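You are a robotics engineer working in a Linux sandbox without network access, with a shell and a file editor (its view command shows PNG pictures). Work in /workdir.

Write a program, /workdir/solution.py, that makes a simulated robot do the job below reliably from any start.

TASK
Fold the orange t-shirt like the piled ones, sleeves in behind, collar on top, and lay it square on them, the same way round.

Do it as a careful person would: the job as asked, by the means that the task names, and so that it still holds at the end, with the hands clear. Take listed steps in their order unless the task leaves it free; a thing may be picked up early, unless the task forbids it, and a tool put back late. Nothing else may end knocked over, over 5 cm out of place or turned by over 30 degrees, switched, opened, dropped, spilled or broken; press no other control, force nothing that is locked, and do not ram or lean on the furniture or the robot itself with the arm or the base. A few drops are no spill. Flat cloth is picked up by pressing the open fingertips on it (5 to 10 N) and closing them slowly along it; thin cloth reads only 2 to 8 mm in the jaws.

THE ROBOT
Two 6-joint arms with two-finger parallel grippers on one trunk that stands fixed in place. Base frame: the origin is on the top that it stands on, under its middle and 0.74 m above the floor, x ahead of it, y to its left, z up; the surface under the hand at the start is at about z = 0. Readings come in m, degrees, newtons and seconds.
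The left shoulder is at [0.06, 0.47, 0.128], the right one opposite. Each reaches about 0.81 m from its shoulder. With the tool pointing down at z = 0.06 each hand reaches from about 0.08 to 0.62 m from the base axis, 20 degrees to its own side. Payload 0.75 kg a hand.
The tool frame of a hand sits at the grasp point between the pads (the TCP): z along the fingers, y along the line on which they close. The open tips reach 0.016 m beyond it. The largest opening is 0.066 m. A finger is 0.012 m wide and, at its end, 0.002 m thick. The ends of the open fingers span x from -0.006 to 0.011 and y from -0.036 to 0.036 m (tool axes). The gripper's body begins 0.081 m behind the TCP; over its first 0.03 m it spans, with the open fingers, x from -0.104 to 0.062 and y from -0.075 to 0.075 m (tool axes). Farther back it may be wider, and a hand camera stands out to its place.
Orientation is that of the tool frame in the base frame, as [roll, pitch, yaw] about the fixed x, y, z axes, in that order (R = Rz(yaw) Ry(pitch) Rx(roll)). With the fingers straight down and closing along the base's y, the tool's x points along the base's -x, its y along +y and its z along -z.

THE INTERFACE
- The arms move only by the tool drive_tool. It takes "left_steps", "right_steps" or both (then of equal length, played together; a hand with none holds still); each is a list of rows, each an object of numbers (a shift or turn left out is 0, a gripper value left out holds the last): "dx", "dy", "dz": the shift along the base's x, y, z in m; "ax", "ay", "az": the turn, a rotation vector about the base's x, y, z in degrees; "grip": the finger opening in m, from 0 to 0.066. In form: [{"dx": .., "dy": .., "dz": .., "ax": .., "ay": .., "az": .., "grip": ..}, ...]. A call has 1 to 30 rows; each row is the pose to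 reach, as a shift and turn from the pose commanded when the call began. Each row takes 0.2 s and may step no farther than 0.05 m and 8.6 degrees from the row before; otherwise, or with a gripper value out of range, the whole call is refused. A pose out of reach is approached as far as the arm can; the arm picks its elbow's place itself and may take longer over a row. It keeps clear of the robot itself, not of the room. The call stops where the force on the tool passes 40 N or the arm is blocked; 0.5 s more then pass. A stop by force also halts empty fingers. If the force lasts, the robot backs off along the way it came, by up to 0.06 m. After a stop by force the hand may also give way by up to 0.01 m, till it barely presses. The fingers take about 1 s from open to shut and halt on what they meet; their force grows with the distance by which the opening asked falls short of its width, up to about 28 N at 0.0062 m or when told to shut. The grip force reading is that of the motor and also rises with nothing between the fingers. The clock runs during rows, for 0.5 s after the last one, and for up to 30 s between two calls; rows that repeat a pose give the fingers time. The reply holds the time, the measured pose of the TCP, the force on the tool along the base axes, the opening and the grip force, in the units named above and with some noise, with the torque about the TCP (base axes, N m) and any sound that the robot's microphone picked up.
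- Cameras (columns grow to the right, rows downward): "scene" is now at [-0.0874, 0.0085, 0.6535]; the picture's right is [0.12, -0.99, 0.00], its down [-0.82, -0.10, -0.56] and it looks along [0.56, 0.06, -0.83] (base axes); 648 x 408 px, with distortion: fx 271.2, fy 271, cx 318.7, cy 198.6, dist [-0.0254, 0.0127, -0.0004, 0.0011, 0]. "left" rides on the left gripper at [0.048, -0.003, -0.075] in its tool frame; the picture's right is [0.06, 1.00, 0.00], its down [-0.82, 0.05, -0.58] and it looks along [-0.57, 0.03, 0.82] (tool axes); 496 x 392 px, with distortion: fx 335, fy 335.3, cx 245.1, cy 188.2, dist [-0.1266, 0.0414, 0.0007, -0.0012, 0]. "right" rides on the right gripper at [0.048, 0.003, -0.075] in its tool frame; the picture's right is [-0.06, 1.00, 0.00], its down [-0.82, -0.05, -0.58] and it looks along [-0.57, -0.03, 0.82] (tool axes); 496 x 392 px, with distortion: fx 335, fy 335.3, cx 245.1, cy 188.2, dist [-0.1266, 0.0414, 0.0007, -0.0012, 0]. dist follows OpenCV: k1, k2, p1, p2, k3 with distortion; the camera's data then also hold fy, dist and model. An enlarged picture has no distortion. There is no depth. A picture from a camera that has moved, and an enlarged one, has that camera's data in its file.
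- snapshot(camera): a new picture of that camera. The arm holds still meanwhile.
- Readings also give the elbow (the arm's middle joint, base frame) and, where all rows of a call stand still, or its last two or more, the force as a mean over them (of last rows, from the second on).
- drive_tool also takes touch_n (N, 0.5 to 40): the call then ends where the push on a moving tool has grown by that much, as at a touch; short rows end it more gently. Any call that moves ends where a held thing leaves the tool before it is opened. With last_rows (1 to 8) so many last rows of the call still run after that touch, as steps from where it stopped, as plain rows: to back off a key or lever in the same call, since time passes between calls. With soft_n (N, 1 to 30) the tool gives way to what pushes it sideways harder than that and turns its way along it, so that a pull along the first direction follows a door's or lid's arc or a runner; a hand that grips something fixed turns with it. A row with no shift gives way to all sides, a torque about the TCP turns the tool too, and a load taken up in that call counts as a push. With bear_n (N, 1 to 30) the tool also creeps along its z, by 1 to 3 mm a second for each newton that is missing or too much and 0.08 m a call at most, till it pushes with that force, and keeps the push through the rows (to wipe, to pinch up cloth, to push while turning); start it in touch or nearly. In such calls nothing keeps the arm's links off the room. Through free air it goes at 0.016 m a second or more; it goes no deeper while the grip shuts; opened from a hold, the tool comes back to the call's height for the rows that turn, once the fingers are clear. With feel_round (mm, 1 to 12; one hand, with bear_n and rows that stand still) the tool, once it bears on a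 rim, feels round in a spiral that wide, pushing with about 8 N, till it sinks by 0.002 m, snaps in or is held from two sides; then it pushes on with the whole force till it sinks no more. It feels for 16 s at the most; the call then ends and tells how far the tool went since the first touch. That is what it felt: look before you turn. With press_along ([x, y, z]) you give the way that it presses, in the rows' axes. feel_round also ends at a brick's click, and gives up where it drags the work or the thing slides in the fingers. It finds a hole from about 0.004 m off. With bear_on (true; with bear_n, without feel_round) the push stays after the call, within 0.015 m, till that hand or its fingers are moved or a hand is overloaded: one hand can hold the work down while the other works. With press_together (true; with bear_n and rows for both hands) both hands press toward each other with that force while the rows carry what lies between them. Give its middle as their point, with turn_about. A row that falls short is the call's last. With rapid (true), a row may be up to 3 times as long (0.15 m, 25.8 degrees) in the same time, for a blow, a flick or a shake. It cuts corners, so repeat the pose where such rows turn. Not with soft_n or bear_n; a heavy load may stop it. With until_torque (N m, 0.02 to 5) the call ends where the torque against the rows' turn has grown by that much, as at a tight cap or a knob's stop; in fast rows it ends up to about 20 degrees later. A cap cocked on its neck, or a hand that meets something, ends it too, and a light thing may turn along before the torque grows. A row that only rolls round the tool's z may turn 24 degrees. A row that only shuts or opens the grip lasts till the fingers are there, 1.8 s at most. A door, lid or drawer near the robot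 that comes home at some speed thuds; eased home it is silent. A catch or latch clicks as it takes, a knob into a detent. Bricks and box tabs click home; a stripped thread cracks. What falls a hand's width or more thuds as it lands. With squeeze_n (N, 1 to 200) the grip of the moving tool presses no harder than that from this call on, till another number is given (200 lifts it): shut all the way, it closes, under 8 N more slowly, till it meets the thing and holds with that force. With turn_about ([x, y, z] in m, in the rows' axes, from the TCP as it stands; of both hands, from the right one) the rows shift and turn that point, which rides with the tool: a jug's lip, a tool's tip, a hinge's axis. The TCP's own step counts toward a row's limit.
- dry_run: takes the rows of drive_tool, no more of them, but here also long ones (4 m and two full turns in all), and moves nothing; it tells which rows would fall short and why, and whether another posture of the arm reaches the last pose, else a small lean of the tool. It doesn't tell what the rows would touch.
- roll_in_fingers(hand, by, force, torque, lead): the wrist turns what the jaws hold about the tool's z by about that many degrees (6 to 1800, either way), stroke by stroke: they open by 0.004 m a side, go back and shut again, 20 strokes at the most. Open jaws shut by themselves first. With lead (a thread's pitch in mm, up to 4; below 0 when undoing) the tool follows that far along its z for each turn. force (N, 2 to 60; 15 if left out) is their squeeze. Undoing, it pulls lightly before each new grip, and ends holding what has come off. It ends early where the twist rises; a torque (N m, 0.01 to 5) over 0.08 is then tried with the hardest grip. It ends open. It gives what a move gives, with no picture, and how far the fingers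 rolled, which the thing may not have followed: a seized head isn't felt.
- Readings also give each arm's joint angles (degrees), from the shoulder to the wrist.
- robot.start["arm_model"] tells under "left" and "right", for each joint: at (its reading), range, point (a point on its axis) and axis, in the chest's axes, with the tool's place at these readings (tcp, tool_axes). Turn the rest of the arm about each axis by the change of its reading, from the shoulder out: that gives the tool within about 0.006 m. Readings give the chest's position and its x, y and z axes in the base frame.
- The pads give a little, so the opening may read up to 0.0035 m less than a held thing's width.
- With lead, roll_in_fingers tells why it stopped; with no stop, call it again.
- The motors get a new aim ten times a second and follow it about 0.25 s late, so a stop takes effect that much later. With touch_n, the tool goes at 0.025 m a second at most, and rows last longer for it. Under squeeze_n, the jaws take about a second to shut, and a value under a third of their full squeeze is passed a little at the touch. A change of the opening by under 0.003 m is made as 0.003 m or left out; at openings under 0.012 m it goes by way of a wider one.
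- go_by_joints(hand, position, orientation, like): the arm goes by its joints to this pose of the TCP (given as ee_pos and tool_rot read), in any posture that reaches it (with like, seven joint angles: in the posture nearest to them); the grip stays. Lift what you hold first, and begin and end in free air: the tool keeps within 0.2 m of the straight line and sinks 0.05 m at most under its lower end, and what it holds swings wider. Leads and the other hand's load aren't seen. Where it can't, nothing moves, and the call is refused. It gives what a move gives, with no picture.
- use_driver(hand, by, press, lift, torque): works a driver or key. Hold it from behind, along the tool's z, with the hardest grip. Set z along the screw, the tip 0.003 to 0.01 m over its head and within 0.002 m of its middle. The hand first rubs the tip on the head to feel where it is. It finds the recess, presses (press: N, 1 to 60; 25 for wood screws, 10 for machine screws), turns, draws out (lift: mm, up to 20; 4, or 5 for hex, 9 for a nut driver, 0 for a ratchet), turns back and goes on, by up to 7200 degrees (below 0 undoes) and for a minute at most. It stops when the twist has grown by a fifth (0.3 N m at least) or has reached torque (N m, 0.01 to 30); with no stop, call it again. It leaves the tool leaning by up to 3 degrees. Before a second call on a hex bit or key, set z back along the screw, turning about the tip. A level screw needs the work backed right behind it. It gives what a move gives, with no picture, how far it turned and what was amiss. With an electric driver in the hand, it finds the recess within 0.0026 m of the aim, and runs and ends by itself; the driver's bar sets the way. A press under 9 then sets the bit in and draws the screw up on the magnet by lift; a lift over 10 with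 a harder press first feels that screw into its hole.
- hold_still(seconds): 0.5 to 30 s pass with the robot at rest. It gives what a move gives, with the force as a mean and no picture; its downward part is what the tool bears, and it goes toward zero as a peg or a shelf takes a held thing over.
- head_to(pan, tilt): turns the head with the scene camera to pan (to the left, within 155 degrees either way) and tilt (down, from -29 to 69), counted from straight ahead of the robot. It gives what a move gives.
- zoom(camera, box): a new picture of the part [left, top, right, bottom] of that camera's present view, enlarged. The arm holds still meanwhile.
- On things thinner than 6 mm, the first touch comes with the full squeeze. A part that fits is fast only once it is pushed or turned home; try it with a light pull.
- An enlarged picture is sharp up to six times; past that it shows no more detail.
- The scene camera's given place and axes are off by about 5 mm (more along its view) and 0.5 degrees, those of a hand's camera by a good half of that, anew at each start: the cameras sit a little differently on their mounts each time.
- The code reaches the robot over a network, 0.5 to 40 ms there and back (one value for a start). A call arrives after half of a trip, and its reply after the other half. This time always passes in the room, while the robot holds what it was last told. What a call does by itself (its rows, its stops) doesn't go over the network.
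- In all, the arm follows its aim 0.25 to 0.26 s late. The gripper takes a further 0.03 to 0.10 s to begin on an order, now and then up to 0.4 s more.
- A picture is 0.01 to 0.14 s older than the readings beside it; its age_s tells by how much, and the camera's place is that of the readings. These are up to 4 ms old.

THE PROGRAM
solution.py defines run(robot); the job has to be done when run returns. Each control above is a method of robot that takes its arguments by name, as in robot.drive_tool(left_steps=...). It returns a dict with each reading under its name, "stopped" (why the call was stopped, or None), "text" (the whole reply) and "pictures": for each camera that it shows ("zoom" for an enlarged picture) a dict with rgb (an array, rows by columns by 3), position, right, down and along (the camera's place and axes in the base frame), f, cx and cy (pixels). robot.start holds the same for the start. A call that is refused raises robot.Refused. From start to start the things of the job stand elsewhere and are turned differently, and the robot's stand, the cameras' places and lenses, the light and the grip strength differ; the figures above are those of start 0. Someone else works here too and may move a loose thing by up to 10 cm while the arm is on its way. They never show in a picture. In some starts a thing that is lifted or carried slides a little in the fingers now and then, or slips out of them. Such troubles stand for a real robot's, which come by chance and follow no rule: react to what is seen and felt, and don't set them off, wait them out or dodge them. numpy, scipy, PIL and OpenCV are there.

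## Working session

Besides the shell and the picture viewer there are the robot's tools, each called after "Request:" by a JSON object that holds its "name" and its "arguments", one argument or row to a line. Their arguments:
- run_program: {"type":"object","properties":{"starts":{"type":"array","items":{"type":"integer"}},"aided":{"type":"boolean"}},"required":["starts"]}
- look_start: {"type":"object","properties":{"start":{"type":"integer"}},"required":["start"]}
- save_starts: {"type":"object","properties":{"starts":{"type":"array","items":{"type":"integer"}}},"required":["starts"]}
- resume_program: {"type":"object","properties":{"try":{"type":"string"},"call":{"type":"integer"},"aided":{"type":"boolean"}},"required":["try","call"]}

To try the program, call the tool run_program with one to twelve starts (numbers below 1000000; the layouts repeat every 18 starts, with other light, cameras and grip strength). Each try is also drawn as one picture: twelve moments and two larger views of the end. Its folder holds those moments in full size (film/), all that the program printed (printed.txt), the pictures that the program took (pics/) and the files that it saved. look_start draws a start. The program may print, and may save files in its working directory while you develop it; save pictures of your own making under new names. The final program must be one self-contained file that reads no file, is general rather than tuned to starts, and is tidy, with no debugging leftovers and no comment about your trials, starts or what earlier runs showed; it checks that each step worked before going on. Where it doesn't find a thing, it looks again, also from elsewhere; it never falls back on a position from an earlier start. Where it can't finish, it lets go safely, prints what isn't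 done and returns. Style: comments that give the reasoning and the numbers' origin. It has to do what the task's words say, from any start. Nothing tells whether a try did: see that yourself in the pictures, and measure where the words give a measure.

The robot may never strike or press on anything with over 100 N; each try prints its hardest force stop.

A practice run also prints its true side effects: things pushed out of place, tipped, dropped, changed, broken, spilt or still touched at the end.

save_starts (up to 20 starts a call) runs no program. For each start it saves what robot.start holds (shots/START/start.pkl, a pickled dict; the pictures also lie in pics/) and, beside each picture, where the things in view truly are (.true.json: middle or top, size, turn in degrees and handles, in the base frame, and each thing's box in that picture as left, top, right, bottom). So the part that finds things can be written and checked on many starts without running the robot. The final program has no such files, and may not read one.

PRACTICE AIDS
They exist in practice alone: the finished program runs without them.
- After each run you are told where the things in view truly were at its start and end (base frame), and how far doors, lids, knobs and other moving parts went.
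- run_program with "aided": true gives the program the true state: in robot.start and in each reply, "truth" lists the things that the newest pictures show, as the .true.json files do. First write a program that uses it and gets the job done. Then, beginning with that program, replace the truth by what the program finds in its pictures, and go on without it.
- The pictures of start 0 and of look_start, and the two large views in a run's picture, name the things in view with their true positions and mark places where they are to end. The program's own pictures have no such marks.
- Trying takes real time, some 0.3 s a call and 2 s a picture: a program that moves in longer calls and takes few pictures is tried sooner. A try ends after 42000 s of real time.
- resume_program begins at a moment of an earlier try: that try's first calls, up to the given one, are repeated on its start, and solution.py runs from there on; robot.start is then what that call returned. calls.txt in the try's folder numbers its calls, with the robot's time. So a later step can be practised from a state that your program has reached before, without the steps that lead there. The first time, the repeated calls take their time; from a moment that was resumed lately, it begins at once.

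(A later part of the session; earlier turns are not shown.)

View /workdir/view/c.png

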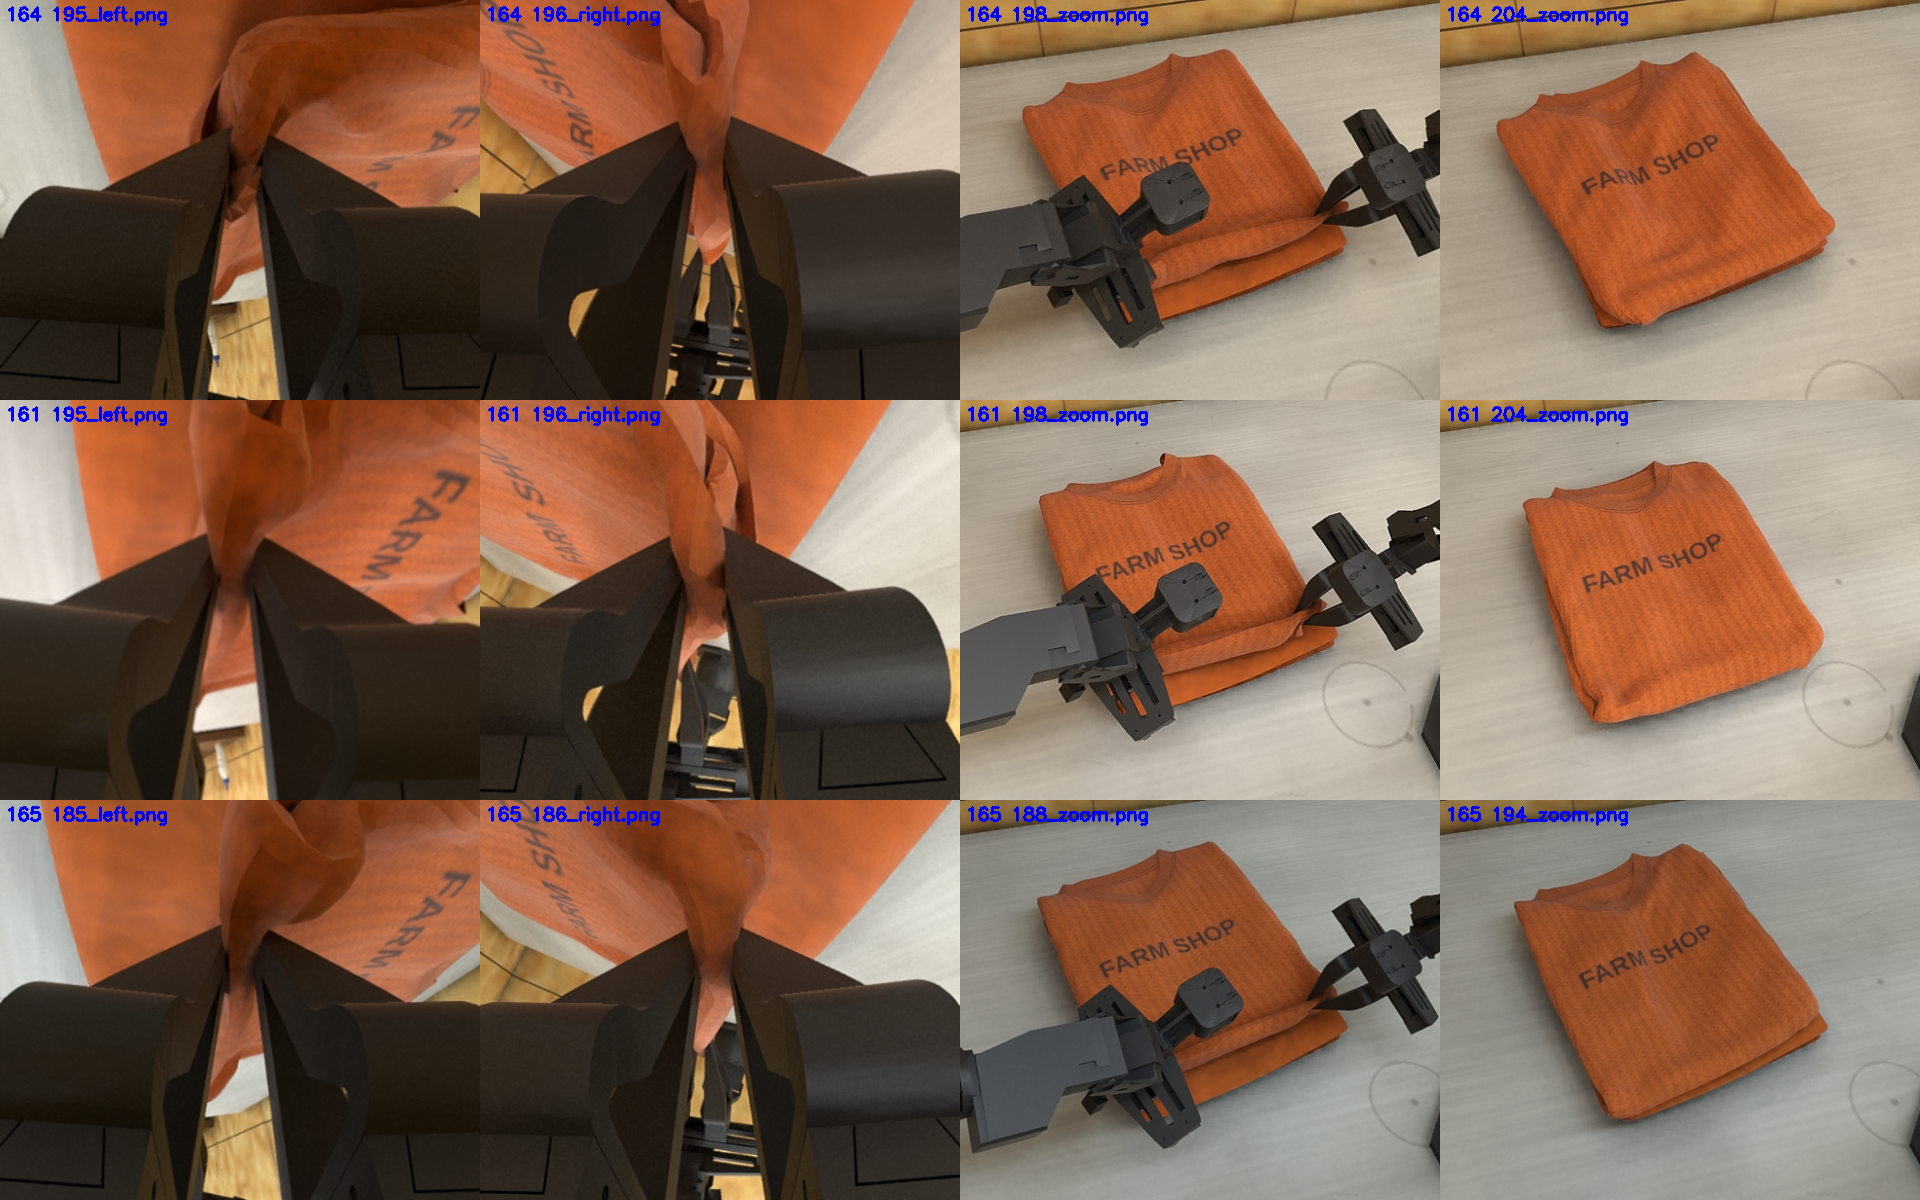

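```bash
cd /workdir; cmp solution.py runs/034_start171/solution.py && echo "identical to the version tried"; python -m py_compile solution.py && echo compiles; grep -nE "open\(|imread|imwrite|pickle|np\.load|np\.save|truth|TODO|trial|start [0-9]" solution.py; cat runs/034_start*/printed.txt | sort | uniq -c
```

```text
identical to the version tried
compiles
     12 Done: fold the shirt and lay it square on the pile.
     12 Done: leave the pile in its place.
```

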